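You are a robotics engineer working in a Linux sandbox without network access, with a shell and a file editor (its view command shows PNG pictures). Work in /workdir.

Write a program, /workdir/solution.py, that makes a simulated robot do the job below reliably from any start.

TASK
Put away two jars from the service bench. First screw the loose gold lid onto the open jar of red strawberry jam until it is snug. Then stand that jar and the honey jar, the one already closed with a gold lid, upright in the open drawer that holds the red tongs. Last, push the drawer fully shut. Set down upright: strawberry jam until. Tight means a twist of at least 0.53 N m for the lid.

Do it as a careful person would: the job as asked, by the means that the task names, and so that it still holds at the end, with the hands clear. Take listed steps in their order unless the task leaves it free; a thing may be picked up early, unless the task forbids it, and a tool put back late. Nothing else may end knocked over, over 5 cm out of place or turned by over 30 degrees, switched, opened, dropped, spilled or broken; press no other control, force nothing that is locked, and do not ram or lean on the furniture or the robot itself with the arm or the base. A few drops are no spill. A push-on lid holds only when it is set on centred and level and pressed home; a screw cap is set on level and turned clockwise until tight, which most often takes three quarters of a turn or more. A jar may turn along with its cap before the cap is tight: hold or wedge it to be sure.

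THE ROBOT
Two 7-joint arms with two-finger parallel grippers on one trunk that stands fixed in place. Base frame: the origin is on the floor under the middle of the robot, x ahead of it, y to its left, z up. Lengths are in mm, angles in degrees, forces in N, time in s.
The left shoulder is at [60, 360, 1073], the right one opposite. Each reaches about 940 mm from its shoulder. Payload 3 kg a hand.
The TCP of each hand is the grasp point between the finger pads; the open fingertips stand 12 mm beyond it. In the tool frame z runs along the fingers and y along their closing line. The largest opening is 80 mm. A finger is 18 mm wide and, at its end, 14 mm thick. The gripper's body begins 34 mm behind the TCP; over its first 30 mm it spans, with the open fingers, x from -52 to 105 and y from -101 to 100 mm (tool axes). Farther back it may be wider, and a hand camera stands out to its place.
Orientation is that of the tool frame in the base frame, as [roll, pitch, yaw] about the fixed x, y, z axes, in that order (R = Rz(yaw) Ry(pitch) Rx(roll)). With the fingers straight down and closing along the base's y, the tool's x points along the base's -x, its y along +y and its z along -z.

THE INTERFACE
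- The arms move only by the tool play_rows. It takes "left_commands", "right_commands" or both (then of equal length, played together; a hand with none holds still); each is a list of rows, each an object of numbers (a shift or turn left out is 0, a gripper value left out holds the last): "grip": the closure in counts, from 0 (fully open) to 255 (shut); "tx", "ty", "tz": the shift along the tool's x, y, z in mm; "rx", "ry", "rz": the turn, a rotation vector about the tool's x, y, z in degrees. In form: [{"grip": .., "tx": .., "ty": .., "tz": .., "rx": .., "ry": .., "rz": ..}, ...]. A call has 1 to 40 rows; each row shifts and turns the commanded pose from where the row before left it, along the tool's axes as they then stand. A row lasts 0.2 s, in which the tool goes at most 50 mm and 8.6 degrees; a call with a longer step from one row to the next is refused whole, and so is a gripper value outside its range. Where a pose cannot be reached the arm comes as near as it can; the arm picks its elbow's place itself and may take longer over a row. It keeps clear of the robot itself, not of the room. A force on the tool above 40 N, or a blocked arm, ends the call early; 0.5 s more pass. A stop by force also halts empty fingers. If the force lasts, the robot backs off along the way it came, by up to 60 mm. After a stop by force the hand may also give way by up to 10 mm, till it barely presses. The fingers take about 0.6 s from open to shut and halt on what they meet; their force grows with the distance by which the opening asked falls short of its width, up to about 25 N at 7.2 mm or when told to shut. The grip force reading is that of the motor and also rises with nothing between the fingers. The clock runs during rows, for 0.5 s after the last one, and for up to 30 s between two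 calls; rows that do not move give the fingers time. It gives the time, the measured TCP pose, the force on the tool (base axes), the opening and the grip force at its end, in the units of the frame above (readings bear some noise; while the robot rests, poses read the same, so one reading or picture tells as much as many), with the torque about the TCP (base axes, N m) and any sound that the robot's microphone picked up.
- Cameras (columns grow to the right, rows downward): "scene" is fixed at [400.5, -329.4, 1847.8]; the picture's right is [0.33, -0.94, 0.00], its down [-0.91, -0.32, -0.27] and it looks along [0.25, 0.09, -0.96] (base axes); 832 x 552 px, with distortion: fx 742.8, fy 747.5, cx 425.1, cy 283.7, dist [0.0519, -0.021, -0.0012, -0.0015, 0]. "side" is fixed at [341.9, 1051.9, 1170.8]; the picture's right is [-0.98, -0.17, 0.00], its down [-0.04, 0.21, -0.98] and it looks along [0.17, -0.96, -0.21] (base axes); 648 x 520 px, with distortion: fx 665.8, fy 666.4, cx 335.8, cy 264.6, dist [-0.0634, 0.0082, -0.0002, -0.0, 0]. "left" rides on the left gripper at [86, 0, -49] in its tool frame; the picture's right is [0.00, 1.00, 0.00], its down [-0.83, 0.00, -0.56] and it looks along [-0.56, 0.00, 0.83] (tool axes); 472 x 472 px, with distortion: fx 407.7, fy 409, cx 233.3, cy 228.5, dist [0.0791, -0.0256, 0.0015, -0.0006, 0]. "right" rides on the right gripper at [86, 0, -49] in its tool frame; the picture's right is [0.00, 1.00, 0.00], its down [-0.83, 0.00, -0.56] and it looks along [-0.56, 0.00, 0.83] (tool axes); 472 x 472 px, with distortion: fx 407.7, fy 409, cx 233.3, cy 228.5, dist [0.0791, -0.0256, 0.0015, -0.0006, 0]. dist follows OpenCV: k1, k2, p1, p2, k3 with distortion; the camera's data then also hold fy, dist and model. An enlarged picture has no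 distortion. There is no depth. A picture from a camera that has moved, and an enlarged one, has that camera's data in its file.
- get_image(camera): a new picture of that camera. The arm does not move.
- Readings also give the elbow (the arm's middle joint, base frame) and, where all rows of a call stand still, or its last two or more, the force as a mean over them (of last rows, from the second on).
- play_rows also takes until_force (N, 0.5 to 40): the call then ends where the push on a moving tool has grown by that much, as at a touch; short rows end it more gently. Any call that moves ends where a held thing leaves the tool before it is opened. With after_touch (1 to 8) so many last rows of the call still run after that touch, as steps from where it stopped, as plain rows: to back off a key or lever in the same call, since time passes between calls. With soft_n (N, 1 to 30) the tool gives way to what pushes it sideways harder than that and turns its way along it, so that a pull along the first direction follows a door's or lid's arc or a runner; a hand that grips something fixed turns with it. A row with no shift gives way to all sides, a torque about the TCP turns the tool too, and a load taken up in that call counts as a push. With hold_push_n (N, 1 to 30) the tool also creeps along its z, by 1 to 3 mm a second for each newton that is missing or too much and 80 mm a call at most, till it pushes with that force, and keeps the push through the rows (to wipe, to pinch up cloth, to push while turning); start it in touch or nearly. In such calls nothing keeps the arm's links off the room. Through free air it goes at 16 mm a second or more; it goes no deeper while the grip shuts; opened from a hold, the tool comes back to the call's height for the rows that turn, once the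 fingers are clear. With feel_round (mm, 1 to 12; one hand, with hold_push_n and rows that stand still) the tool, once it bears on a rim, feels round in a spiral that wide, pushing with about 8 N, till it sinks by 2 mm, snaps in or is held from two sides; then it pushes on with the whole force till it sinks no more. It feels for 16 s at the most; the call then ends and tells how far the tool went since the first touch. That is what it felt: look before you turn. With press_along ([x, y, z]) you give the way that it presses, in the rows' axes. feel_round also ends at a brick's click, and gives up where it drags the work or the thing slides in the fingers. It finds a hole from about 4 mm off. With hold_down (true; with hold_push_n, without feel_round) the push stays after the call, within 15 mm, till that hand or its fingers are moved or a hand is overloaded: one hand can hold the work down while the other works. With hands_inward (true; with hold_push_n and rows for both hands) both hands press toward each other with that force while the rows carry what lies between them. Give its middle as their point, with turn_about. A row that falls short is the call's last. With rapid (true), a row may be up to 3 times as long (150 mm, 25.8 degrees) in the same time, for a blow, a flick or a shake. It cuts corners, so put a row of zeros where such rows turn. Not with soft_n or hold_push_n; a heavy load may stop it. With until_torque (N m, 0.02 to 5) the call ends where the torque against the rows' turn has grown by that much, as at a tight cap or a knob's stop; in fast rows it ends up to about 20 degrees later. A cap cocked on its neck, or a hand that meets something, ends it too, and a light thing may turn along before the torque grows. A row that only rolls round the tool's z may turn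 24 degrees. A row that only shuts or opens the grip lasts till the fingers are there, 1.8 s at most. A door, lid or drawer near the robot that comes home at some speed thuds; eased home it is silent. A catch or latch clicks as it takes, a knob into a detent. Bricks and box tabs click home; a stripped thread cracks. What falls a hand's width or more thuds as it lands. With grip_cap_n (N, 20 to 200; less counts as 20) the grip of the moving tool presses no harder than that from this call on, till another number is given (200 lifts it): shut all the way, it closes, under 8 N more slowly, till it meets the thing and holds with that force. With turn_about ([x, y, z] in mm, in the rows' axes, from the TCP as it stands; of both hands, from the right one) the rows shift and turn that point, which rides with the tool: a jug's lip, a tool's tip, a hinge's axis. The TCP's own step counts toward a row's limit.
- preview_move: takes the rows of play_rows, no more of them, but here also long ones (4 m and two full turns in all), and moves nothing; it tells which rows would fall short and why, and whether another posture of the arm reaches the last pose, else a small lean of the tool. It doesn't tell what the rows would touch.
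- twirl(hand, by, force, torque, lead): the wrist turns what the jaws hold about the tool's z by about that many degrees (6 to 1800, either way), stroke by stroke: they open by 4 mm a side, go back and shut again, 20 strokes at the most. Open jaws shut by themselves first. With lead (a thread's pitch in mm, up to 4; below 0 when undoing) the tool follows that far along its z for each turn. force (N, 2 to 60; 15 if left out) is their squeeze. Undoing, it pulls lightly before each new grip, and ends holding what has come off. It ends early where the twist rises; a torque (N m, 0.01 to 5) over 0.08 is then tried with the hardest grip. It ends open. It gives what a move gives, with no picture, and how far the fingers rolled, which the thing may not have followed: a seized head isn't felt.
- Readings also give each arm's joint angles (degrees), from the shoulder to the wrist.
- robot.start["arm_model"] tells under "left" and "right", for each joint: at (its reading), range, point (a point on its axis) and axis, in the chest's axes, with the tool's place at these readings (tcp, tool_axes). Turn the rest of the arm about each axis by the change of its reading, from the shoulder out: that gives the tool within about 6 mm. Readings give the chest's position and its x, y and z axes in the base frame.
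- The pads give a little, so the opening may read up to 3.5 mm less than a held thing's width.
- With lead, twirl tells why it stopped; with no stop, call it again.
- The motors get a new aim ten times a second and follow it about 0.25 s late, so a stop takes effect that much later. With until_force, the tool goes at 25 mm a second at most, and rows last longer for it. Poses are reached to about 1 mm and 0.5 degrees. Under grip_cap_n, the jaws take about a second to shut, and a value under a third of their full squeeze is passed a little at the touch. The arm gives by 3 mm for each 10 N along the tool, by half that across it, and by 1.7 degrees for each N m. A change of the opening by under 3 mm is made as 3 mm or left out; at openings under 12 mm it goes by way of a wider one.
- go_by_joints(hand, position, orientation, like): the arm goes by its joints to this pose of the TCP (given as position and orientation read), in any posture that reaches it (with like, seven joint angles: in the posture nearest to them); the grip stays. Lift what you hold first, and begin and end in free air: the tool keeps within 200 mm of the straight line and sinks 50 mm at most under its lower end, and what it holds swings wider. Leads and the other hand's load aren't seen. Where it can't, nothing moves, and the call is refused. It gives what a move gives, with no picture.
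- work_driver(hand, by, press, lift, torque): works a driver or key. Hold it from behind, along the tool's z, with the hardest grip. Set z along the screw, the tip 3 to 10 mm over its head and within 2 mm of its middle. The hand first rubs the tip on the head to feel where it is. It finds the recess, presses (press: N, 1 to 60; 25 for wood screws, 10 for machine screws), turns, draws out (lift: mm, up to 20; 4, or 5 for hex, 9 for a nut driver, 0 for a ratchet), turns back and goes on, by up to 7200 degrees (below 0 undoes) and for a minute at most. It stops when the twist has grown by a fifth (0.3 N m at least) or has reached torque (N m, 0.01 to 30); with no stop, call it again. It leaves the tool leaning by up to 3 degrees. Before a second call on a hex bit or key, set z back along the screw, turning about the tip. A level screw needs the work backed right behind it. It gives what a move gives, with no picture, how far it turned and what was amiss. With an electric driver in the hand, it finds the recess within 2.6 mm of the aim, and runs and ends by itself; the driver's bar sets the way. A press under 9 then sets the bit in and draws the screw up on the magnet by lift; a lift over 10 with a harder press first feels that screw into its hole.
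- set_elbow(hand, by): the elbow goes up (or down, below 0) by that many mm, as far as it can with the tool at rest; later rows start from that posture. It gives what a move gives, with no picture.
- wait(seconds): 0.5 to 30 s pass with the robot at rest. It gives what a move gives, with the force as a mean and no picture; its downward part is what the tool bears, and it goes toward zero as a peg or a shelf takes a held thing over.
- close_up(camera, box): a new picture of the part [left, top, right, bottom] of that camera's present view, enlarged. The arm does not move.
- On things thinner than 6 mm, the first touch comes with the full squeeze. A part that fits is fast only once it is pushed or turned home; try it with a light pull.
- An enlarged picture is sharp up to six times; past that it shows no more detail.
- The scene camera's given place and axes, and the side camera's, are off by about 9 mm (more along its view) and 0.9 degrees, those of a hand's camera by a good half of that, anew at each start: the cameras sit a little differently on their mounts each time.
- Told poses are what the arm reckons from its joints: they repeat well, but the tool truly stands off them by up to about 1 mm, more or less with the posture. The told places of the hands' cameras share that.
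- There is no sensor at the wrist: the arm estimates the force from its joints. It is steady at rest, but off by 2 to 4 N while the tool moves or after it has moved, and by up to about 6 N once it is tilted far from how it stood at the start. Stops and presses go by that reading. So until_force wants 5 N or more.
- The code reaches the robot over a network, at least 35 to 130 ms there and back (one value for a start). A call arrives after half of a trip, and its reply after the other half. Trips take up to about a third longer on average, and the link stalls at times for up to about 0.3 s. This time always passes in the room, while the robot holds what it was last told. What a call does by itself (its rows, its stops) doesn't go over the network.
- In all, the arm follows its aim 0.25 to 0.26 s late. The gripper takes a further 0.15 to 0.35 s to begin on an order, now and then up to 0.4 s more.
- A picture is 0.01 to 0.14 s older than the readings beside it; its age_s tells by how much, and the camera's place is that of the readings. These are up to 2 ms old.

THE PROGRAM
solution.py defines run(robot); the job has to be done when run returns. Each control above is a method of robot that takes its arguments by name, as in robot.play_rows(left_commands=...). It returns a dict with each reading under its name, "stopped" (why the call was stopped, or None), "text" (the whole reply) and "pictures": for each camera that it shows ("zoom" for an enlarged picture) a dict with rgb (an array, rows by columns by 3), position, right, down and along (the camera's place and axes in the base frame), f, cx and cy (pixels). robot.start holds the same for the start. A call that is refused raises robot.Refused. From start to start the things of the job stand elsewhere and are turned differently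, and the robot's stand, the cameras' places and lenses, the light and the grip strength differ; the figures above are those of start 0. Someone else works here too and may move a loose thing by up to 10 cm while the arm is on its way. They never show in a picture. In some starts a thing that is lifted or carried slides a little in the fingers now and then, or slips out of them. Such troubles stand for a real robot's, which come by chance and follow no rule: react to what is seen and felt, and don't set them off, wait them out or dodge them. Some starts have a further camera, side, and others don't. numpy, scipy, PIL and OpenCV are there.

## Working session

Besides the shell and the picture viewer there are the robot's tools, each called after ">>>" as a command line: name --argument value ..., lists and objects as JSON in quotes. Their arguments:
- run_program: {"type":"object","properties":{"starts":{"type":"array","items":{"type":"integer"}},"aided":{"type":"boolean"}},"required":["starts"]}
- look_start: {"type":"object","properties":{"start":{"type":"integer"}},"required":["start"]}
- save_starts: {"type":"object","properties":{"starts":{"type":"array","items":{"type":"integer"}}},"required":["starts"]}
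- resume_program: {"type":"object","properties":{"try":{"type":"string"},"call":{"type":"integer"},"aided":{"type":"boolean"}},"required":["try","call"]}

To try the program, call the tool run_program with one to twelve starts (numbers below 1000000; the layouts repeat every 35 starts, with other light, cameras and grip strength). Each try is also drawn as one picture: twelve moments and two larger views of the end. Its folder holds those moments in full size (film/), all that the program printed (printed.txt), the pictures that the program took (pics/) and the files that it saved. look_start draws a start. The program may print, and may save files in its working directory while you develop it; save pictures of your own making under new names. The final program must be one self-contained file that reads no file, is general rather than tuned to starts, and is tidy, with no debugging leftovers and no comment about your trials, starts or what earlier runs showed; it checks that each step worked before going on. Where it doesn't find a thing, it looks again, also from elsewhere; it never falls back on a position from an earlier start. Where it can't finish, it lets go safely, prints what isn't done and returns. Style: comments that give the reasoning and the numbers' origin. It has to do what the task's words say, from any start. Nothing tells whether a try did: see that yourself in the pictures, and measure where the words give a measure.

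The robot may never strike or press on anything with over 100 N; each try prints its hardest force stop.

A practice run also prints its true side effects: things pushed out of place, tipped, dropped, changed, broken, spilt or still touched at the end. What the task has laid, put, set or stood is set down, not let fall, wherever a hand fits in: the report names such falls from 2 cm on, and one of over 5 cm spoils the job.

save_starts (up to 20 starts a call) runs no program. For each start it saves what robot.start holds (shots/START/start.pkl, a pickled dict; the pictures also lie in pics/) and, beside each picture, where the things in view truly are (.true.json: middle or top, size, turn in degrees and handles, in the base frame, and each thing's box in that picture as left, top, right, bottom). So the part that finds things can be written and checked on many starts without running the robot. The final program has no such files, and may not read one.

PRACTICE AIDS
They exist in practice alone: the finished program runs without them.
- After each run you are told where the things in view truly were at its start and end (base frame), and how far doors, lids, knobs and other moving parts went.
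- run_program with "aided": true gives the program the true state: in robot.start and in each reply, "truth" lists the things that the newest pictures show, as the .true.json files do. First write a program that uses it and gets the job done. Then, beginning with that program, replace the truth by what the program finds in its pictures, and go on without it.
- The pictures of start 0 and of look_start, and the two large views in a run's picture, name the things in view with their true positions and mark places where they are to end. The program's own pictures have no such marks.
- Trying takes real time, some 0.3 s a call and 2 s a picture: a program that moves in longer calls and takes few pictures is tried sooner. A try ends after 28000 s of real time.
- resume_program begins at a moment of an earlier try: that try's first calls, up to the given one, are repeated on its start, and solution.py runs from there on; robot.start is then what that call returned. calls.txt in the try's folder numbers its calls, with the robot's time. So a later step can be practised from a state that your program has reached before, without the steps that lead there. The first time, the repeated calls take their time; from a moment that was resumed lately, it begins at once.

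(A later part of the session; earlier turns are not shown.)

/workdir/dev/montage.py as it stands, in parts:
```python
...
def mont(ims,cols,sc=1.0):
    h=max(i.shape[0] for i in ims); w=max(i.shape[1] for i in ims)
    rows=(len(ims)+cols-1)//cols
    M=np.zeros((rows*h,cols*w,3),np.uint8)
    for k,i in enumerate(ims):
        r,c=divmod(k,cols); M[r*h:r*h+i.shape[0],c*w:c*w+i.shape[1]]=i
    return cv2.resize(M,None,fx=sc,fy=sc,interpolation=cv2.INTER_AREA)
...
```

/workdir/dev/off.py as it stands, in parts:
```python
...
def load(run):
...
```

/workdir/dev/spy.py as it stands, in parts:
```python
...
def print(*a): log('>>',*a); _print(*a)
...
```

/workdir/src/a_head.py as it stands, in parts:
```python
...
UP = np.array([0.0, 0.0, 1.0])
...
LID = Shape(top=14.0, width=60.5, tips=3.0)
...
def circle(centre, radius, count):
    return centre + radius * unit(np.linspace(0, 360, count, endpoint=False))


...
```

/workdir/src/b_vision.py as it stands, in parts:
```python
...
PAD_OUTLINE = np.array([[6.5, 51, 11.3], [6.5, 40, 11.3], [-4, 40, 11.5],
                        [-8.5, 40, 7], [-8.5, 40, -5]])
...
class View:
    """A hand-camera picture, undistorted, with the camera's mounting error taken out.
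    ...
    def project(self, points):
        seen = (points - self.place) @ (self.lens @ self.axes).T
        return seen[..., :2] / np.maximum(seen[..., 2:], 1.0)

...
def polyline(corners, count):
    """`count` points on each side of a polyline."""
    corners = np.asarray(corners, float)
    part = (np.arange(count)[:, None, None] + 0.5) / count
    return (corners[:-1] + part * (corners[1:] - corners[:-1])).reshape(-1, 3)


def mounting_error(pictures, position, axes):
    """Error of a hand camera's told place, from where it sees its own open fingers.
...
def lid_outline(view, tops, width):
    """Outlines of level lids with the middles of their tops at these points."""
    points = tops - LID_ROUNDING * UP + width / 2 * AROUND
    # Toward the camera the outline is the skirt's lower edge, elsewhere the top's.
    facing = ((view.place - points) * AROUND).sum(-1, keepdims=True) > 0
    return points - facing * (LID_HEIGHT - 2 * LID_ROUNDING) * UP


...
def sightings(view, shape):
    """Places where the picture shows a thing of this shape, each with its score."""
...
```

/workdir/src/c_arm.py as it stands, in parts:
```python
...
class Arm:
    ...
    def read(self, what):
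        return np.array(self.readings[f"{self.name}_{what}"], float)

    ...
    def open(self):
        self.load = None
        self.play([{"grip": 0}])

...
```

>>> run_program --starts '[1019,1048,1049,1050,1051,1052,1053,1055,1056,1057,1058,1059]'

```text
start 1019: the program ran to its end; ended at 330 s after 164 calls; force stops 0; side effects: none; picture: runs/044_start1019/film.png
truly, at the start (base frame, mm): strawberry jam jar middle [755.0, -687.0, 951.0], turned -149.0 degrees; second left service bench drawer inside top [798.0, -618.0, 610.0], turned -135.0 degrees; honey jar middle [977.0, -492.0, 948.0], turned -81.0 degrees; second left service bench drawer middle [747.0, -567.0, 626.0], slid to 240.0 (shut 0.0, open 655.0)
truly, at the end (base frame, mm): strawberry jam jar middle [726.0, -635.0, 661.0], turned -92.0 degrees; honey jar middle [811.0, -552.0, 658.0], turned -120.0 degrees; second left service bench drawer middle [916.0, -737.0, 626.0], slid to -0.0 (shut 0.0, open 655.0)
truly, parts that move: second left service bench drawer slides from 0 (shut) to 655 (open) mm: 240 at the start, -0 to 240 on the way, -0 at the end; toaster browning dial turns from 0 (shut) to 250 (open) degrees: 100 at the start, 100 to 100 on the way, 100 at the end; top left service bench drawer slides from 0 (shut) to 655 (open) mm: 0 at the start, 0 to 0 on the way, 0 at the end; toaster cancel button slides from 0 (shut) to 2 (open) mm: -0 at the start, -0 to -0 on the way, -0 at the end; sandwich press switch turns from -7 (shut) to 7 (open) degrees: -7 at the start, -7 to -7 on the way, -7 at the end; sandwich press lid turns from 0 (shut) to 100 (open) degrees: -0 at the start, -0 to -0 on the way, -0 at the end; toaster lever slides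 from 0 (shut) to 76 (open) mm: -0 at the start, -0 to -0 on the way, -0 at the end; third left service bench drawer slides from 0 (shut) to 655 (open) mm: 0 at the start, 0 to 0 on the way, 0 at the end
The lid is tight: it took a twist of 0.82 N m.
Trying again: the honey jar stands awkwardly.
Trying again: the honey jar was not seen.

start 1048: the program ran to its end; ended at 1123 s after 537 calls; force stops 0; side effects: none; picture: runs/044_start1048/film.png
truly, at the start (base frame, mm): strawberry jam jar middle [824.0, -284.0, 951.0], turned 147.0 degrees; second left service bench drawer inside top [801.0, 77.0, 610.0], turned -90.0 degrees; honey jar middle [743.0, 299.0, 948.0], turned -80.0 degrees; second left service bench drawer middle [729.0, 77.0, 626.0], slid to 240.0 (shut 0.0, open 655.0); lid middle [743.0, 299.0, 992.0], turned -80.0 degrees; lid middle [730.0, 43.0, 907.0], turned -90.0 degrees; toast rack middle [965.0, 273.0, 960.0], turned -90.0 degrees
truly, at the end (base frame, mm): strawberry jam jar middle [805.0, -297.0, 951.0], turned 161.0 degrees; second left service bench drawer inside top [801.0, 77.0, 610.0], turned -90.0 degrees; honey jar middle [743.0, 299.0, 948.0], turned -80.0 degrees; second left service bench drawer middle [729.0, 77.0, 626.0], slid to 240.0 (shut 0.0, open 655.0); lid middle [772.0, -111.0, 907.0], turned -17.0 degrees; top left service bench drawer middle [969.0, 77.0, 768.0], slid to 0.0 (shut 0.0, open 655.0); sandwich press switch middle [1049.0, -280.0, 928.0], turned to -7.0 degrees (shut -7.0, open 7.0); tongs middle [746.0, 71.0, 625.0], turned -90.0 degrees; toaster browning dial middle [1072.0, 140.0, 938.0], turned to 100.0 degrees (shut 0.0, open 250.0); tongs middle [616.0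, 71.0, 625.0], turned -90.0 degrees; sandwich press lid middle [1163.0, -170.0, 993.0], turned to -0.0 degrees (shut 0.0, open 100.0); lid middle [743.0, 299.0, 992.0], turned -80.0 degrees; sandwich press middle [1186.0, -170.0, 934.0], turned -90.0 degrees; slice of bread middle [997.0, -460.0, 929.0]; toast rack middle [965.0, 273.0, 960.0], turned -90.0 degrees; toaster cancel button middle [1075.0, 200.0, 938.0], slid to -0.0 (shut 0.0, open 2.0)
truly, parts that move: second left service bench drawer slides from 0 (shut) to 655 (open) mm: 240 at the start, 240 to 240 on the way, 240 at the end; toaster browning dial turns from 0 (shut) to 250 (open) degrees: 100 at the start, 100 to 100 on the way, 100 at the end; top left service bench drawer slides from 0 (shut) to 655 (open) mm: 0 at the start, 0 to 0 on the way, 0 at the end; toaster cancel button slides from 0 (shut) to 2 (open) mm: -0 at the start, -0 to -0 on the way, -0 at the end; sandwich press switch turns from -7 (shut) to 7 (open) degrees: -7 at the start, -7 to -7 on the way, -7 at the end; sandwich press lid turns from 0 (shut) to 100 (open) degrees: -0 at the start, -0 to -0 on the way, -0 at the end
Trying again: the lid slipped out of the right hand.
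Trying again: the lid did not go onto the neck.
Trying again: the lid did not go onto the neck.
Trying again: the lid did not go onto the neck.
Trying again: the lid did not go onto the neck.
Trying again: the lid slipped out of the right hand.
Trying again: the lid did not go onto the neck.
Trying again: the lid did not go onto the neck.
Trying again: the lid did not go onto the neck.
Trying again: the lid did not go onto the neck.
Trying again: the lid did not go onto the neck.
Trying again: the lid did not go onto the neck.
Could not draw back: the lid slipped out of the right hand.
Not done: screw the lid tight; stand the jam jar in the drawer; stand the honey jar in the drawer; push the drawer shut.

start 1049: the program ran to its end; ended at 245 s after 110 calls; force stops 0; side effects: none; picture: runs/044_start1049/film.png
truly, at the start (base frame, mm): strawberry jam jar middle [877.0, -194.0, 951.0], turned 120.0 degrees; second left service bench drawer inside top [851.0, 77.0, 610.0], turned -90.0 degrees; honey jar middle [812.0, 282.0, 948.0], turned -139.0 degrees; second left service bench drawer middle [779.0, 77.0, 626.0], slid to 240.0 (shut 0.0, open 655.0); lid middle [812.0, 282.0, 992.0], turned -139.0 degrees; lid middle [780.0, -134.0, 907.0], turned -90.0 degrees
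truly, at the end (base frame, mm): strawberry jam jar middle [819.0, 18.0, 661.0], turned 174.0 degrees; honey jar middle [820.0, 224.0, 658.0], turned -132.0 degrees; second left service bench drawer middle [1019.0, 77.0, 626.0], slid to -0.0 (shut 0.0, open 655.0)
truly, parts that move: second left service bench drawer slides from 0 (shut) to 655 (open) mm: 240 at the start, -0 to 240 on the way, -0 at the end; sandwich press switch turns from -7 (shut) to 7 (open) degrees: -7 at the start, -7 to -7 on the way, -7 at the end; sandwich press lid turns from 0 (shut) to 100 (open) degrees: -0 at the start, -0 to -0 on the way, -0 at the end; top left service bench drawer slides from 0 (shut) to 655 (open) mm: 0 at the start, 0 to 0 on the way, 0 at the end; toaster browning dial turns from 0 (shut) to 250 (open) degrees: 100 at the start, 100 to 100 on the way, 100 at the end; toaster cancel button slides from 0 (shut) to 2 (open) mm: -0 at the start, -0 to -0 on the way, -0 at the end; toaster lever slides from 0 (shut) to 76 (open) mm: -0 at the start, -0 to -0 on the way, -0 at the end; third left service bench drawer slides from 0 (shut) to 655 (open) mm: 0 at the start, 0 to 0 on the way, 0 at the end
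The lid is tight: it took a twist of 0.73 N m.

start 1050: the program ran to its end; ended at 219 s after 96 calls; force stops 0; side effects: none; picture: runs/044_start1050/film.png
truly, at the start (base frame, mm): strawberry jam jar middle [802.0, -372.0, 951.0], turned 33.0 degrees; honey jar middle [710.0, -122.0, 948.0], turned -142.0 degrees; second left service bench drawer middle [679.0, -223.0, 626.0], slid to 240.0 (shut 0.0, open 655.0); lid middle [710.0, -122.0, 992.0], turned -142.0 degrees; lid middle [680.0, -297.0, 907.0], turned -90.0 degrees; toast rack middle [915.0, -67.0, 960.0], turned -90.0 degrees
truly, at the end (base frame, mm): strawberry jam jar middle [720.0, -286.0, 661.0], turned 96.0 degrees; honey jar middle [719.0, -167.0, 658.0], turned -163.0 degrees; second left service bench drawer middle [919.0, -223.0, 626.0], slid to -0.0 (shut 0.0, open 655.0)
truly, parts that move: second left service bench drawer slides from 0 (shut) to 655 (open) mm: 240 at the start, -0 to 240 on the way, -0 at the end; top left service bench drawer slides from 0 (shut) to 655 (open) mm: 0 at the start, 0 to 0 on the way, 0 at the end; toaster browning dial turns from 0 (shut) to 250 (open) degrees: 100 at the start, 100 to 100 on the way, 100 at the end; toaster cancel button slides from 0 (shut) to 2 (open) mm: -0 at the start, -0 to -0 on the way, -0 at the end; sandwich press switch turns from -7 (shut) to 7 (open) degrees: -7 at the start, -7 to -7 on the way, -7 at the end; sandwich press lid turns from 0 (shut) to 100 (open) degrees: -0 at the start, -0 to -0 on the way, -0 at the end; toaster lever slides from 0 (shut) to 76 (open) mm: -0 at the start, -0 to -0 on the way, -0 at the end; third left service bench drawer slides from 0 (shut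) to 655 (open) mm: 0 at the start, 0 to 0 on the way, 0 at the end
The lid is tight: it took a twist of 0.84 N m.

start 1051: the program ran to its end; ended at 220 s after 99 calls; force stops 0; side effects: none; picture: runs/044_start1051/film.png
truly, at the start (base frame, mm): strawberry jam jar middle [690.0, -199.0, 951.0], turned -80.0 degrees; second left service bench drawer inside top [751.0, 77.0, 610.0], turned -90.0 degrees; honey jar middle [712.0, 185.0, 948.0], turned -131.0 degrees; second left service bench drawer middle [679.0, 77.0, 626.0], slid to 240.0 (shut 0.0, open 655.0); lid middle [712.0, 185.0, 992.0], turned -131.0 degrees; lid middle [615.0, -60.0, 907.0], turned -90.0 degrees; toast rack middle [850.0, 170.0, 960.0], turned -90.0 degrees
truly, at the end (base frame, mm): strawberry jam jar middle [716.0, 12.0, 661.0], turned -31.0 degrees; honey jar middle [718.0, 212.0, 658.0], turned -115.0 degrees; second left service bench drawer middle [919.0, 77.0, 626.0], slid to -0.0 (shut 0.0, open 655.0)
truly, parts that move: second left service bench drawer slides from 0 (shut) to 655 (open) mm: 240 at the start, -0 to 240 on the way, -0 at the end; top left service bench drawer slides from 0 (shut) to 655 (open) mm: 0 at the start, 0 to 0 on the way, 0 at the end; sandwich press switch turns from -7 (shut) to 7 (open) degrees: -7 at the start, -7 to -7 on the way, -7 at the end; sandwich press lid turns from 0 (shut) to 100 (open) degrees: -0 at the start, -0 to -0 on the way, -0 at the end; toaster browning dial turns from 0 (shut) to 250 (open) degrees: 100 at the start, 100 to 100 on the way, 100 at the end; toaster cancel button slides from 0 (shut) to 2 (open) mm: -0 at the start, -0 to -0 on the way, -0 at the end; toaster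 lever slides from 0 (shut) to 76 (open) mm: -0 at the start, -0 to -0 on the way, -0 at the end; third left service bench drawer slides from 0 (shut) to 655 (open) mm: 0 at the start, 0 to 0 on the way, 0 at the end
The lid is tight: it took a twist of 0.89 N m.

start 1052: the program ran to its end; ended at 251 s after 117 calls; force stops 0; side effects: none; picture: runs/044_start1052/film.png
truly, at the start (base frame, mm): strawberry jam jar middle [728.0, -232.0, 951.0], turned -11.0 degrees; second left service bench drawer inside top [701.0, 227.0, 610.0], turned -90.0 degrees; honey jar middle [827.0, 4.0, 948.0], turned 11.0 degrees; second left service bench drawer middle [629.0, 227.0, 626.0], slid to 240.0 (shut 0.0, open 655.0); lid middle [630.0, -33.0, 907.0], turned -90.0 degrees; lid middle [827.0, 4.0, 992.0], turned 11.0 degrees; toast rack middle [865.0, 197.0, 960.0], turned -90.0 degrees
truly, at the end (base frame, mm): strawberry jam jar middle [669.0, 167.0, 661.0], turned 61.0 degrees; honey jar middle [670.0, 354.0, 658.0], turned 43.0 degrees; second left service bench drawer middle [869.0, 227.0, 626.0], slid to -0.0 (shut 0.0, open 655.0)
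truly, parts that move: second left service bench drawer slides from 0 (shut) to 655 (open) mm: 240 at the start, -0 to 240 on the way, -0 at the end; sandwich press switch turns from -7 (shut) to 7 (open) degrees: -7 at the start, -7 to -7 on the way, -7 at the end; sandwich press lid turns from 0 (shut) to 100 (open) degrees: -0 at the start, -0 to -0 on the way, -0 at the end; top left service bench drawer slides from 0 (shut) to 655 (open) mm: 0 at the start, 0 to 0 on the way, 0 at the end; toaster browning dial turns from 0 (shut) to 250 (open) degrees: 100 at the start, 100 to 100 on the way, 100 at the end; toaster cancel button slides from 0 (shut) to 2 (open) mm: -0 at the start, -0 to -0 on the way, -0 at the end; toaster lever slides from 0 (shut) to 76 (open) mm: -0 at the start, -0 to -0 on the way, -0 at the end; left service bench cupboard door turns from 0 (shut) to 94 (open) degrees: 0 at the start, 0 to 0 on the way, 0 at the end
The lid is tight: it took a twist of 0.89 N m.

start 1053: the program ran to its end; ended at 260 s after 115 calls; force stops 0; side effects: none; picture: runs/044_start1053/film.png
truly, at the start (base frame, mm): strawberry jam jar middle [813.0, -149.0, 951.0], turned -128.0 degrees; second left service bench drawer inside top [751.0, 77.0, 610.0], turned -90.0 degrees; honey jar middle [641.0, 77.0, 948.0], turned -76.0 degrees; second left service bench drawer middle [679.0, 77.0, 626.0], slid to 240.0 (shut 0.0, open 655.0); lid middle [641.0, 77.0, 992.0], turned -76.0 degrees; lid middle [680.0, -10.0, 907.0], turned -90.0 degrees; toast rack middle [915.0, 220.0, 960.0], turned -90.0 degrees
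truly, at the end (base frame, mm): strawberry jam jar middle [719.0, 19.0, 661.0], turned -47.0 degrees; honey jar middle [719.0, 217.0, 658.0], turned -51.0 degrees; second left service bench drawer middle [919.0, 77.0, 626.0], slid to -0.0 (shut 0.0, open 655.0)
truly, parts that move: second left service bench drawer slides from 0 (shut) to 655 (open) mm: 240 at the start, -0 to 240 on the way, -0 at the end; sandwich press switch turns from -7 (shut) to 7 (open) degrees: -7 at the start, -7 to -7 on the way, -7 at the end; sandwich press lid turns from 0 (shut) to 100 (open) degrees: -0 at the start, -0 to -0 on the way, -0 at the end; toaster browning dial turns from 0 (shut) to 250 (open) degrees: 100 at the start, 100 to 100 on the way, 100 at the end; top left service bench drawer slides from 0 (shut) to 655 (open) mm: 0 at the start, 0 to 0 on the way, 0 at the end; toaster cancel button slides from 0 (shut) to 2 (open) mm: -0 at the start, -0 to -0 on the way, -0 at the end; toaster lever slides from 0 (shut) to 76 (open) mm: -0 at the start, -0 to -0 on the way, -0 at the end; left service bench cupboard door turns from 0 (shut) to 94 (open) degrees: 0 at the start, 0 to 0 on the way, 0 at the end
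The lid is tight: it took a twist of 0.85 N m.

start 1055: the program ran to its end; ended at 250 s after 115 calls; force stops 0; side effects: none; picture: runs/044_start1055/film.png
truly, at the start (base frame, mm): strawberry jam jar middle [863.0, -101.0, 951.0], turned -35.0 degrees; second left service bench drawer inside top [751.0, 77.0, 610.0], turned -90.0 degrees; honey jar middle [685.0, 205.0, 948.0], turned 67.0 degrees; second left service bench drawer middle [679.0, 77.0, 626.0], slid to 240.0 (shut 0.0, open 655.0); lid middle [685.0, 205.0, 992.0], turned 67.0 degrees; lid middle [640.0, -60.0, 907.0], turned -90.0 degrees; toast rack middle [875.0, 170.0, 960.0], turned -90.0 degrees; sandwich press switch middle [999.0, -280.0, 928.0], turned to -7.0 degrees (shut -7.0, open 7.0)
truly, at the end (base frame, mm): strawberry jam jar middle [719.0, 20.0, 661.0], turned 13.0 degrees; honey jar middle [721.0, 219.0, 658.0], turned 81.0 degrees; second left service bench drawer middle [919.0, 77.0, 626.0], slid to -0.0 (shut 0.0, open 655.0)
truly, parts that move: second left service bench drawer slides from 0 (shut) to 655 (open) mm: 240 at the start, 0 to 240 on the way, -0 at the end; sandwich press switch turns from -7 (shut) to 7 (open) degrees: -7 at the start, -7 to -7 on the way, -7 at the end; sandwich press lid turns from 0 (shut) to 100 (open) degrees: -0 at the start, -0 to -0 on the way, -0 at the end; toaster browning dial turns from 0 (shut) to 250 (open) degrees: 100 at the start, 100 to 100 on the way, 100 at the end; toaster lever slides from 0 (shut) to 76 (open) mm: -0 at the start, -0 to -0 on the way, -0 at the end; toaster cancel button slides from 0 (shut) to 2 (open) mm: -0 at the start, -0 to -0 on the way, -0 at the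 end; top left service bench drawer slides from 0 (shut) to 655 (open) mm: 0 at the start, 0 to 0 on the way, 0 at the end; left service bench cupboard door turns from 0 (shut) to 94 (open) degrees: 0 at the start, 0 to 0 on the way, 0 at the end
The lid is tight: it took a twist of 0.82 N m.

start 1056: the program ran to its end; ended at 485 s after 288 calls; force stops 0; side effects: none; picture: runs/044_start1056/film.png
truly, at the start (base frame, mm): strawberry jam jar middle [941.0, -164.0, 951.0], turned 134.0 degrees; second left service bench drawer inside top [801.0, -73.0, 610.0], turned -90.0 degrees; honey jar middle [694.0, 121.0, 948.0], turned 161.0 degrees; second left service bench drawer middle [729.0, -73.0, 626.0], slid to 240.0 (shut 0.0, open 655.0); lid middle [694.0, 121.0, 992.0], turned 161.0 degrees; lid middle [730.0, -123.0, 907.0], turned -90.0 degrees
truly, at the end (base frame, mm): strawberry jam jar middle [791.0, -272.0, 951.0], turned 128.0 degrees; second left service bench drawer inside top [801.0, -73.0, 610.0], turned -90.0 degrees; honey jar middle [694.0, 121.0, 948.0], turned 161.0 degrees; second left service bench drawer middle [729.0, -73.0, 626.0], slid to 240.0 (shut 0.0, open 655.0)
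truly, parts that move: second left service bench drawer slides from 0 (shut) to 655 (open) mm: 240 at the start, 240 to 240 on the way, 240 at the end; toaster browning dial turns from 0 (shut) to 250 (open) degrees: 100 at the start, 100 to 100 on the way, 100 at the end; sandwich press lid turns from 0 (shut) to 100 (open) degrees: -0 at the start, -0 to -0 on the way, -0 at the end; toaster cancel button slides from 0 (shut) to 2 (open) mm: -0 at the start, -0 to -0 on the way, -0 at the end; toaster lever slides from 0 (shut) to 76 (open) mm: -0 at the start, -0 to -0 on the way, -0 at the end; sandwich press switch turns from -7 (shut) to 7 (open) degrees: -7 at the start, -7 to -7 on the way, -7 at the end; top left service bench drawer slides from 0 (shut) to 655 (open) mm: 0 at the start, 0 to 0 on the way, 0 at the end
Trying again: the lid has been moved.
Trying again: the lid has been moved.
Trying again: the lid has been moved.
Trying again: the lid has been moved.
Trying again: the lid has been moved.
Trying again: the lid has been moved.
Trying again: the lid has been moved.
Trying again: the lid has been moved.
Trying again: the lid has been moved.
Trying again: the lid has been moved.
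Trying again: the lid has been moved.
Trying again: the lid has been moved.
Not done: screw the lid tight; stand the jam jar in the drawer; stand the honey jar in the drawer; push the drawer shut.

start 1057: the program ran to its end; ended at 253 s after 111 calls; force stops 0; side effects: none; picture: runs/044_start1057/film.png
truly, at the start (base frame, mm): strawberry jam jar middle [735.0, -204.0, 951.0], turned 174.0 degrees; second left service bench drawer inside top [651.0, 77.0, 610.0], turned -90.0 degrees; honey jar middle [541.0, 31.0, 948.0], turned -152.0 degrees; second left service bench drawer middle [579.0, 77.0, 626.0], slid to 240.0 (shut 0.0, open 655.0); lid middle [541.0, 31.0, 992.0], turned -152.0 degrees; toast rack middle [758.0, 170.0, 960.0], turned -90.0 degrees; lid middle [523.0, -60.0, 907.0], turned -90.0 degrees; sandwich press switch middle [899.0, -280.0, 928.0], turned to -7.0 degrees (shut -7.0, open 7.0); slice of bread middle [847.0, -460.0, 929.0]
truly, at the end (base frame, mm): strawberry jam jar middle [621.0, 19.0, 661.0], turned -135.0 degrees; honey jar middle [623.0, 219.0, 658.0], turned -129.0 degrees; second left service bench drawer middle [819.0, 77.0, 626.0], slid to -0.0 (shut 0.0, open 655.0)
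truly, parts that move: second left service bench drawer slides from 0 (shut) to 655 (open) mm: 240 at the start, -0 to 240 on the way, -0 at the end; sandwich press switch turns from -7 (shut) to 7 (open) degrees: -7 at the start, -7 to -7 on the way, -7 at the end; top left service bench drawer slides from 0 (shut) to 655 (open) mm: 0 at the start, 0 to 0 on the way, 0 at the end; toaster browning dial turns from 0 (shut) to 250 (open) degrees: 100 at the start, 100 to 100 on the way, 100 at the end; toaster cancel button slides from 0 (shut) to 2 (open) mm: -0 at the start, -0 to -0 on the way, -0 at the end; toaster lever slides from 0 (shut) to 76 (open) mm: -0 at the start, -0 to -0 on the way, -0 at the end; sandwich press lid turns from 0 (shut) to 100 (open) degrees: -0 at the start, -0 to -0 on the way, -0 at the end; third left service bench drawer slides from 0 (shut) to 655 (open) mm: 0 at the start, 0 to 0 on the way, 0 at the end
The lid is tight: it took a twist of 0.83 N m.

start 1058: the program ran to its end; ended at 226 s after 103 calls; force stops 0; side effects: none; picture: runs/044_start1058/film.png
truly, at the start (base frame, mm): strawberry jam jar middle [751.0, -354.0, 951.0], turned -168.0 degrees; second left service bench drawer inside top [751.0, 77.0, 610.0], turned -90.0 degrees; honey jar middle [668.0, 297.0, 948.0], turned 153.0 degrees; second left service bench drawer middle [679.0, 77.0, 626.0], slid to 240.0 (shut 0.0, open 655.0); lid middle [668.0, 297.0, 992.0], turned 153.0 degrees; lid middle [735.0, -60.0, 907.0], turned -90.0 degrees
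truly, at the end (base frame, mm): strawberry jam jar middle [712.0, 13.0, 661.0], turned -93.0 degrees; honey jar middle [714.0, 212.0, 658.0], turned 159.0 degrees; second left service bench drawer middle [919.0, 77.0, 626.0], slid to -0.0 (shut 0.0, open 655.0)
truly, parts that move: second left service bench drawer slides from 0 (shut) to 655 (open) mm: 240 at the start, -0 to 240 on the way, -0 at the end; sandwich press switch turns from -7 (shut) to 7 (open) degrees: -7 at the start, -7 to -7 on the way, -7 at the end; toaster browning dial turns from 0 (shut) to 250 (open) degrees: 100 at the start, 100 to 100 on the way, 100 at the end; top left service bench drawer slides from 0 (shut) to 655 (open) mm: 0 at the start, 0 to 0 on the way, 0 at the end; sandwich press lid turns from 0 (shut) to 100 (open) degrees: -0 at the start, -0 to -0 on the way, -0 at the end; toaster cancel button slides from 0 (shut) to 2 (open) mm: -0 at the start, -0 to -0 on the way, -0 at the end; third left service bench drawer slides from 0 (shut) to 655 (open) mm: 0 at the start, 0 to 0 on the way, 0 at the end
The lid is tight: it took a twist of 0.94 N m.

start 1059: the program ran to its end; ended at 298 s after 153 calls; force stops 0; side effects: none; picture: runs/044_start1059/film.png
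truly, at the start (base frame, mm): strawberry jam jar middle [669.0, -233.0, 951.0], turned -177.0 degrees; second left service bench drawer inside top [751.0, 277.0, 610.0], turned -90.0 degrees; honey jar middle [849.0, 100.0, 948.0], turned -3.0 degrees; second left service bench drawer middle [679.0, 277.0, 626.0], slid to 240.0 (shut 0.0, open 655.0); lid middle [680.0, -3.0, 907.0], turned -90.0 degrees; lid middle [849.0, 100.0, 992.0], turned -3.0 degrees; slice of bread middle [947.0, -260.0, 929.0]
truly, at the end (base frame, mm): strawberry jam jar middle [717.0, 212.0, 661.0], turned -122.0 degrees; honey jar middle [717.0, 354.0, 658.0], turned 12.0 degrees; second left service bench drawer middle [919.0, 277.0, 626.0], slid to -0.0 (shut 0.0, open 655.0)
truly, parts that move: second left service bench drawer slides from 0 (shut) to 655 (open) mm: 240 at the start, -0 to 240 on the way, -0 at the end; sandwich press switch turns from -7 (shut) to 7 (open) degrees: -7 at the start, -7 to -7 on the way, -7 at the end; sandwich press lid turns from 0 (shut) to 100 (open) degrees: -0 at the start, -0 to -0 on the way, -0 at the end; top left service bench drawer slides from 0 (shut) to 655 (open) mm: 0 at the start, 0 to 0 on the way, 0 at the end; left service bench cupboard door turns from 0 (shut) to 94 (open) degrees: 0 at the start, 0 to 0 on the way, 0 at the end; toaster browning dial turns from 0 (shut) to 250 (open) degrees: 100 at the start, 100 to 100 on the way, 100 at the end; toaster lever slides from 0 (shut) to 76 (open) mm: -0 at the start, -0 to -0 on the way, -0 at the end; toaster cancel button slides from 0 (shut) to 2 (open) mm: -0 at the start, -0 to -0 on the way, -0 at the end
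The lid is tight: it took a twist of 0.92 N m.
Trying again: the honey jar slipped out of the left hand.
```

View /workdir/runs/044_start1048/film.png

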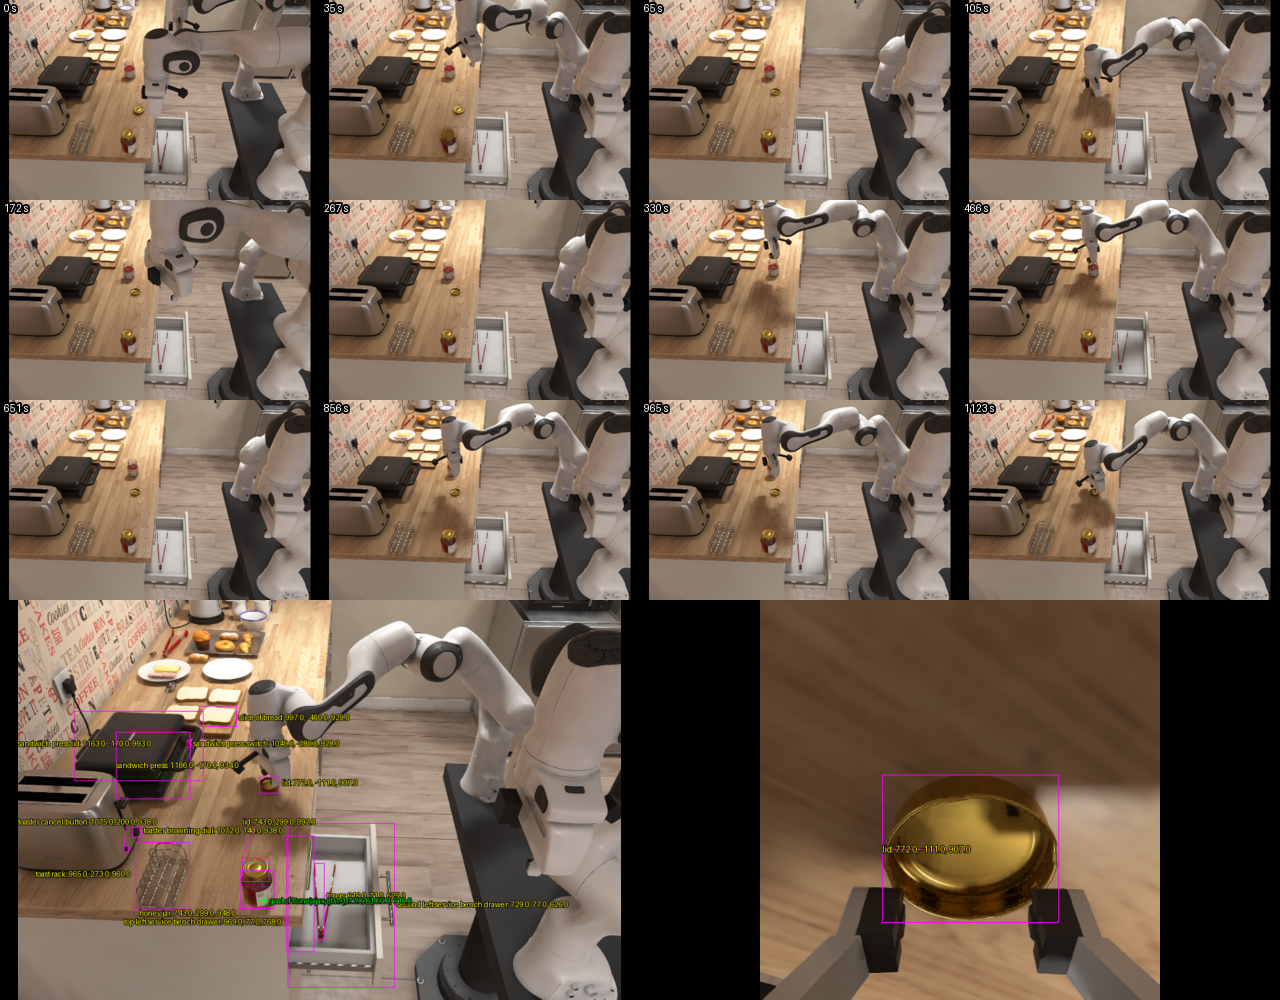

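View /workdir/runs/044_start1056/film.png

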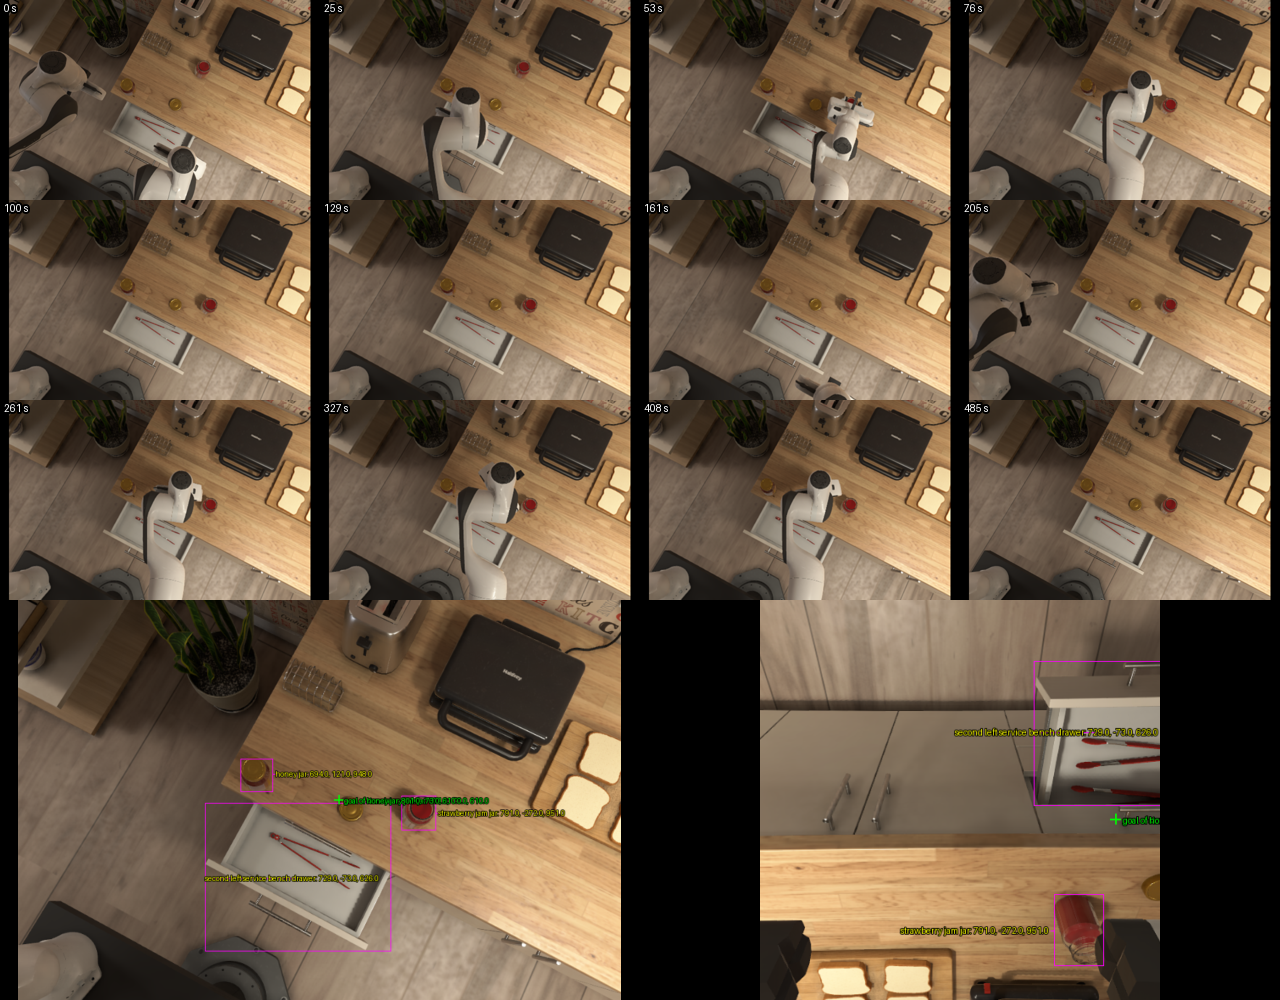

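```bash
cd /workdir; ls runs/044_start1048/pics | grep png | head -60 | tr '\n' ' '; echo; ls runs/044_start1056/pics | grep png | head -50 | tr '\n' ' '; echo; cat dev/montage.py; cat runs/044_start1056/pics/$(ls runs/044_start1056/pics | grep json | sed -n 12p)
```

```text
000_left.png 000_right.png 000_scene.png 000_side.png 005_right.png 007_right.png 009_right.png 013_left.png 015_left.png 018_left.png 023_left.png 031_right.png 034_right.png 046_right.png 048_right.png 051_right.png 055_left.png 057_left.png 059_left.png 066_right.png 069_right.png 076_right.png 078_right.png 081_right.png 098_right.png 100_right.png 102_right.png 106_left.png 108_left.png 110_left.png 116_right.png 118_right.png 124_right.png 126_right.png 130_right.png 132_right.png 148_right.png 150_right.png 152_right.png 156_left.png 158_left.png 160_left.png 166_right.png 181_right.png 183_right.png 189_right.png 192_right.png 195_right.png 197_right.png 199_right.png 202_right.png 218_right.png 221_right.png 223_right.png 226_left.png 228_left.png 230_left.png 236_right.png 238_right.png 243_right.png 
000_left.png 000_right.png 000_scene.png 000_side.png 006_right.png 008_right.png 011_right.png 014_left.png 017_left.png 019_left.png 024_right.png 032_right.png 034_right.png 053_right.png 056_right.png 061_right.png 064_right.png 066_right.png 070_left.png 072_left.png 074_left.png 081_right.png 084_right.png 089_right.png 091_right.png 093_right.png 097_left.png 099_left.png 101_left.png 108_right.png 110_right.png 115_right.png 118_right.png 120_right.png 123_left.png 125_left.png 128_left.png 134_right.png 136_right.png 141_right.png 143_right.png 145_right.png 149_left.png 151_left.png 153_left.png 159_right.png 161_right.png 166_right.png 168_right.png 170_right.png 
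import pickle,cv2,numpy as np,sys
def mont(ims,cols,sc=1.0):
    h=max(i.shape[0] for i in ims); w=max(i.shape[1] for i in ims)
    rows=(len(ims)+cols-1)//cols
    M=np.zeros((rows*h,cols*w,3),np.uint8)
    for k,i in enumerate(ims):
        r,c=divmod(k,cols); M[r*h:r*h+i.shape[0],c*w:c*w+i.shape[1]]=i
    return cv2.resize(M,None,fx=sc,fy=sc,interpolation=cv2.INTER_AREA)
if __name__=='__main__':
    for j,rg in enumerate([range(0,6),range(6,12),range(12,20)]):
        ims=[]
        for n in rg:
            s=pickle.load(open(f'shots/{n}/start.pkl','rb'))
            im=s['pictures']['scene']['rgb'][:,:,::-1].copy()
            cv2.putText(im,str(n),(10,30),0,1,(0,255,255),2)
            ims.append(im)
        cv2.imwrite(f'dev/m{j}.png',mont(ims,2 if j<2 else 3,0.9 if j<2 else 0.75))
{"position": [896.5, -166.6, 1158.1], "right": [0.2251, -0.9744, -0.0045], "down": [-0.9385, -0.2155, -0.2697], "along": [0.2619, 0.065, -0.9629], "f": 407.7, "cx": 233.3, "cy": 228.5, "fy": 409.0, "dist": [0.0791, -0.0256, 0.0015, -0.0006, 0], "model": "radial", "age_s": 0.02}
```

```bash
cd /workdir && cat > dev/replay.py <<'EOF'
import json,glob,sys,cv2,numpy as np
for f in('a_head','b_vision','c_arm','d_bench'): exec(open(f'/workdir/src/{f}.py').read())
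def pic(run,name):
    p=json.load(open(f'/workdir/runs/{run}/pics/{name}.json'))
    p['rgb']=cv2.imread(f'/workdir/runs/{run}/pics/{name}.png')[:,:,::-1].copy()
    p['position']=np.array(p['position'],float); return p
CAMAX=np.array([[0,1,0],[-0.83,0,-0.56],[-0.56,0,0.83]]); CAMAX/=np.linalg.norm(CAMAX,axis=1)[:,None]
def tool(p):
    A=np.array([p[k] for k in('right','down','along')],float)
    R=A.T@CAMAX; u,_,v=np.linalg.svd(R); R=u@v
    return p['position']-R@np.array([86,0,-49.]),R
def names(run,cam): return sorted(f.split('/')[-1][:-4] for f in glob.glob(f'/workdir/runs/{run}/pics/*_{cam}.png') if '/000_' not in f)
def camerr(run,cam):
    ps=[pic(run,n) for n in names(run,cam)[:3]]
    return mounting_error(ps,*tool(ps[-1]))
EOF
cat > dev/r1.py <<'EOF'
exec(open('/workdir/dev/replay.py').read())
from montage import mont
run='044_start1056'
e=camerr(run,'right'); print('err',e, 'left', camerr(run,'left'))
ims=[]
for n in ['053_right','056_right','081_right','084_right','108_right','110_right']:
    p=pic(run,n); v=View(p,e); s=sightings(v,LID); print(n,np.round(tool(p)[0]),[(np.round(a,1),round(b,2)) for a,b in s])
    im=cv2.undistort(p['rgb'][:,:,::-1],v.lens,np.array(p['dist'])).copy()
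    for a,b in s:
        for q in v.project(lid_outline(v,a+14*UP,60.5)): cv2.circle(im,tuple(np.int32(np.round(q))),1,(255,0,0),-1)
    for q in v.project(lid_outline(v,np.array([730,-123,914.]),60.5)): cv2.circle(im,tuple(np.int32(np.round(q))),1,(0,255,0),-1)
    ims.append(im)
cv2.imwrite('/workdir/dev/a.png',mont(ims,3))
EOF
cd dev && python3 r1.py
```

```text
err [ 4.65 -5.5  -8.4  -1.1 ] left [ 3.15  1.4  -0.8   0.55]
053_right [ 721. -125. 1060.] [(array([ 740.1, -120.4,  900. ]), 0.79)]
056_right [ 737. -120. 1061.] [(array([ 719.6, -126.9,  900. ]), 0.98)]
081_right [ 722. -129. 1061.] [(array([ 737.4, -130.2,  900. ]), 0.91)]
084_right [ 736. -127. 1060.] [(array([ 721.2, -116.1,  900. ]), 0.92)]
108_right [ 722. -118. 1061.] [(array([ 740.6, -122.4,  900. ]), 0.86)]
110_right [ 738. -121. 1061.] [(array([ 719.2, -124.4,  900. ]), 0.93)]
```

View /workdir/dev/a.png

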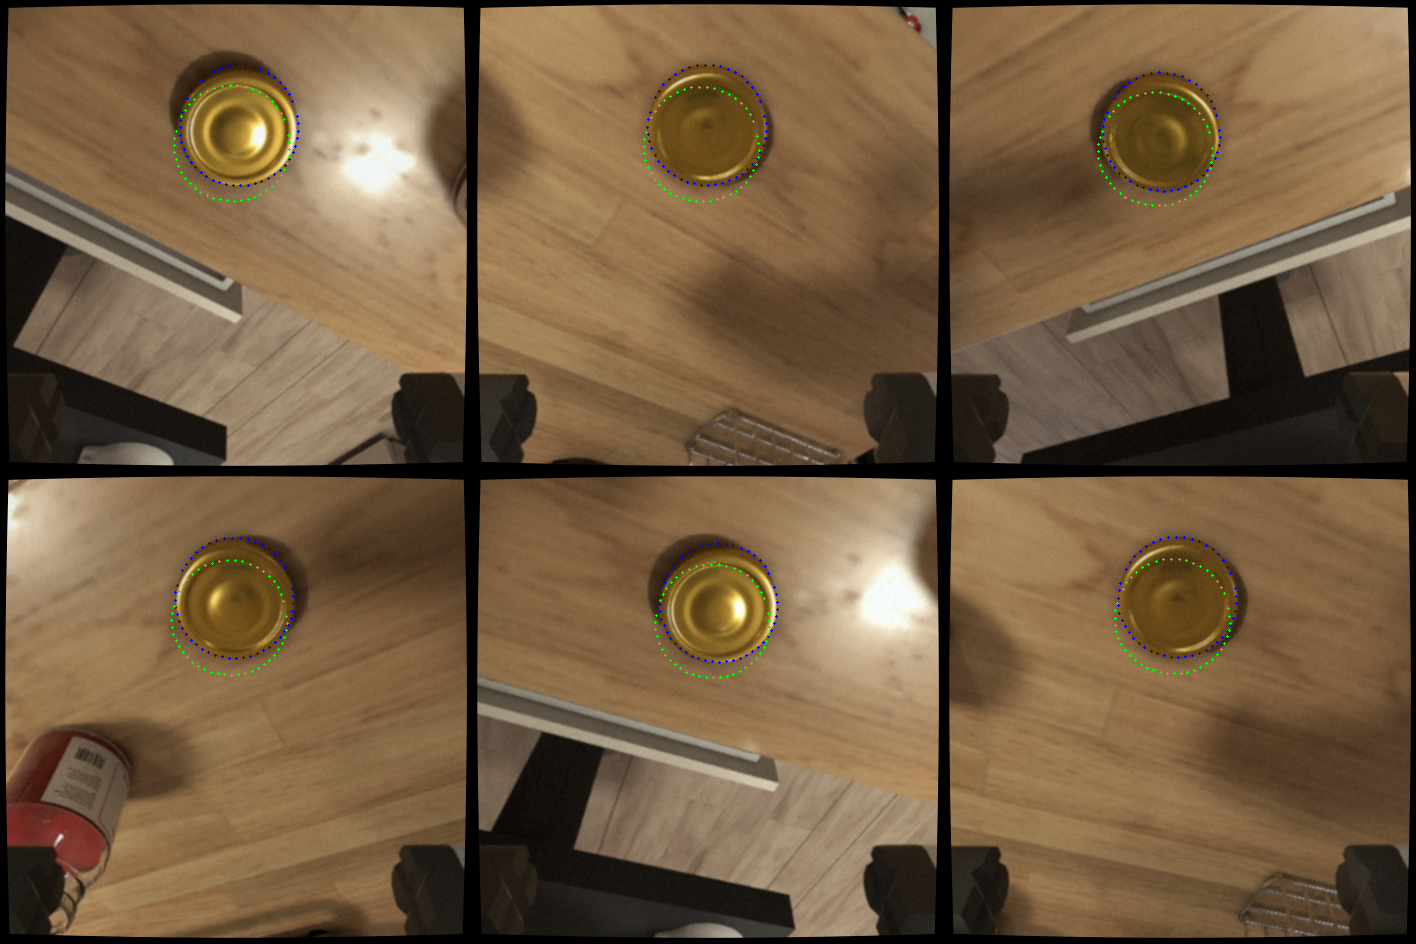

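```bash
cd /workdir/dev && cat > r2.py <<'EOF'
exec(open('/workdir/dev/replay.py').read())
from montage import mont
run='044_start1056'
ps=[pic(run,n) for n in names(run,'right')[:3]]
pos,R=tool(ps[-1]); e=mounting_error(ps,pos,R)
pad=polyline(PAD_OUTLINE,10); P=pos+np.r_[pad,pad*[1,-1,1]]@R.T
ims=[]
v=View(ps[-1],e); v0=View(ps[-1],np.zeros(4))
for p in ps+[None]:
    if p is None:
        L=np.max([View(q,np.zeros(4)).light for q in ps],0); im=np.uint8(np.clip((np.nan_to_num(L)-2.5)/3*255,0,255)); im=cv2.cvtColor(im,cv2.COLOR_GRAY2BGR)
    else: im=cv2.undistort(p['rgb'][:,:,::-1],v.lens,np.array(p['dist'])).copy()
    im=cv2.resize(im,None,fx=2.5,fy=2.5,interpolation=cv2.INTER_CUBIC)
    for vv,c in((v,(255,0,0)),(v0,(0,255,255))):
        for q in vv.project(P): cv2.circle(im,tuple(np.int32(np.round(q*2.5+0.75))),1,c,-1)
    ims.append(im[880:])
cv2.imwrite('/workdir/dev/a.png',mont(ims,1))
EOF
python3 r2.py; cat ../dev/fing3.py | head -40; python3 -c "
import pickle,numpy as np
for f in('camerr','ferr'):
    d=pickle.load(open(f+'.pkl','rb')); print(f,type(d),len(d)); print(list(d.items())[:3] if isinstance(d,dict) else d[:3])
d=pickle.load(open('surveys.pkl','rb')); print(type(d),len(d))
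"
```

```text
from fing import *
np.set_printoptions(linewidth=200,precision=1,suppress=True)
# silhouette of the pad, back-projected on the pad's face, for a few cameras
for run,h,q,g,e in C[2:12:3]:
    gb=cv2.GaussianBlur(g,(0,0),0.7)
    for sg in(-1,1):
        c=proj(q,np.array([5,sg*46,2.])); th=(gb[int(c[1]),int(c[0])]+gb[int(c[1]),int(c[0]-sg*70)])/2
        m=(gb<th).astype(np.uint8); m[:320]=0; n,l=cv2.connectedComponents(m); m=(l==l[int(c[1]),int(c[0])]).astype(np.uint8)
        cn=max(cv2.findContours(m,0,1)[0],key=len); ap=cv2.approxPolyDP(cn,1.3,True)[:,0].astype(float)
        ap=ap[(ap[:,0]>2)&(ap[:,0]<469)&(ap[:,1]<470)]; ap=ap[np.argsort(ap[:,1])]
        d=ray(q,ap); X=q['position']+d*((sg*40-q['position'][1])/d[:,1])[:,None]
        print(run,h,sg,X[:,[0,2]].tolist().__repr__()[:0],' '.join(f'({a:.1f},{b:.1f})' for a,b in X[:,[0,2]] if a<12))
camerr <class 'dict'> 20
[(('006_start0', 'right'), (array([-3.02435908, -2.17654195,  8.72713629, -0.29143301, -0.67458784,
        0.0306961 ]), 10, array([0.14374188, 0.10484704, 0.17391986, 0.01044605, 0.01390504,
       0.01866514]))), (('006_start11', 'left'), (array([ 3.16280684,  1.66451454, -7.80692835, -0.67687101,  0.06712395,
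        0.01926577]), 7, array([0.1855679 , 0.14525303, 0.19397541, 0.01442551, 0.01929462,
       0.01739061]))), (('006_start11', 'right'), (array([ 1.59531304,  2.12977095,  2.91495447, -0.34623118, -0.23136071,
       -0.37525046]), 5, array([0.24833842, 0.17966984, 0.23192743, 0.01855615, 0.02537203,
       0.02433628])))]
ferr <class 'dict'> 12
[('006_start0', {'left': array([ 2.15, -6.8 ,  1.2 ,  0.5 ]), 'right': array([-4.75, -1.8 ,  8.2 , -0.35])}), ('006_start11', {'left': array([ 2.2 ,  2.45, -9.4 , -0.1 ]), 'right': array([ 1.15,  1.7 ,  2.  , -0.2 ])}), ('006_start14', {'left': array([-1.  ,  0.95, -1.8 ,  0.05]), 'right': array([ 3.20000000e+00,  1.00000000e+00, -7.77156117e-16,  7.00000000e-01])})]
<class 'list'> 71
```

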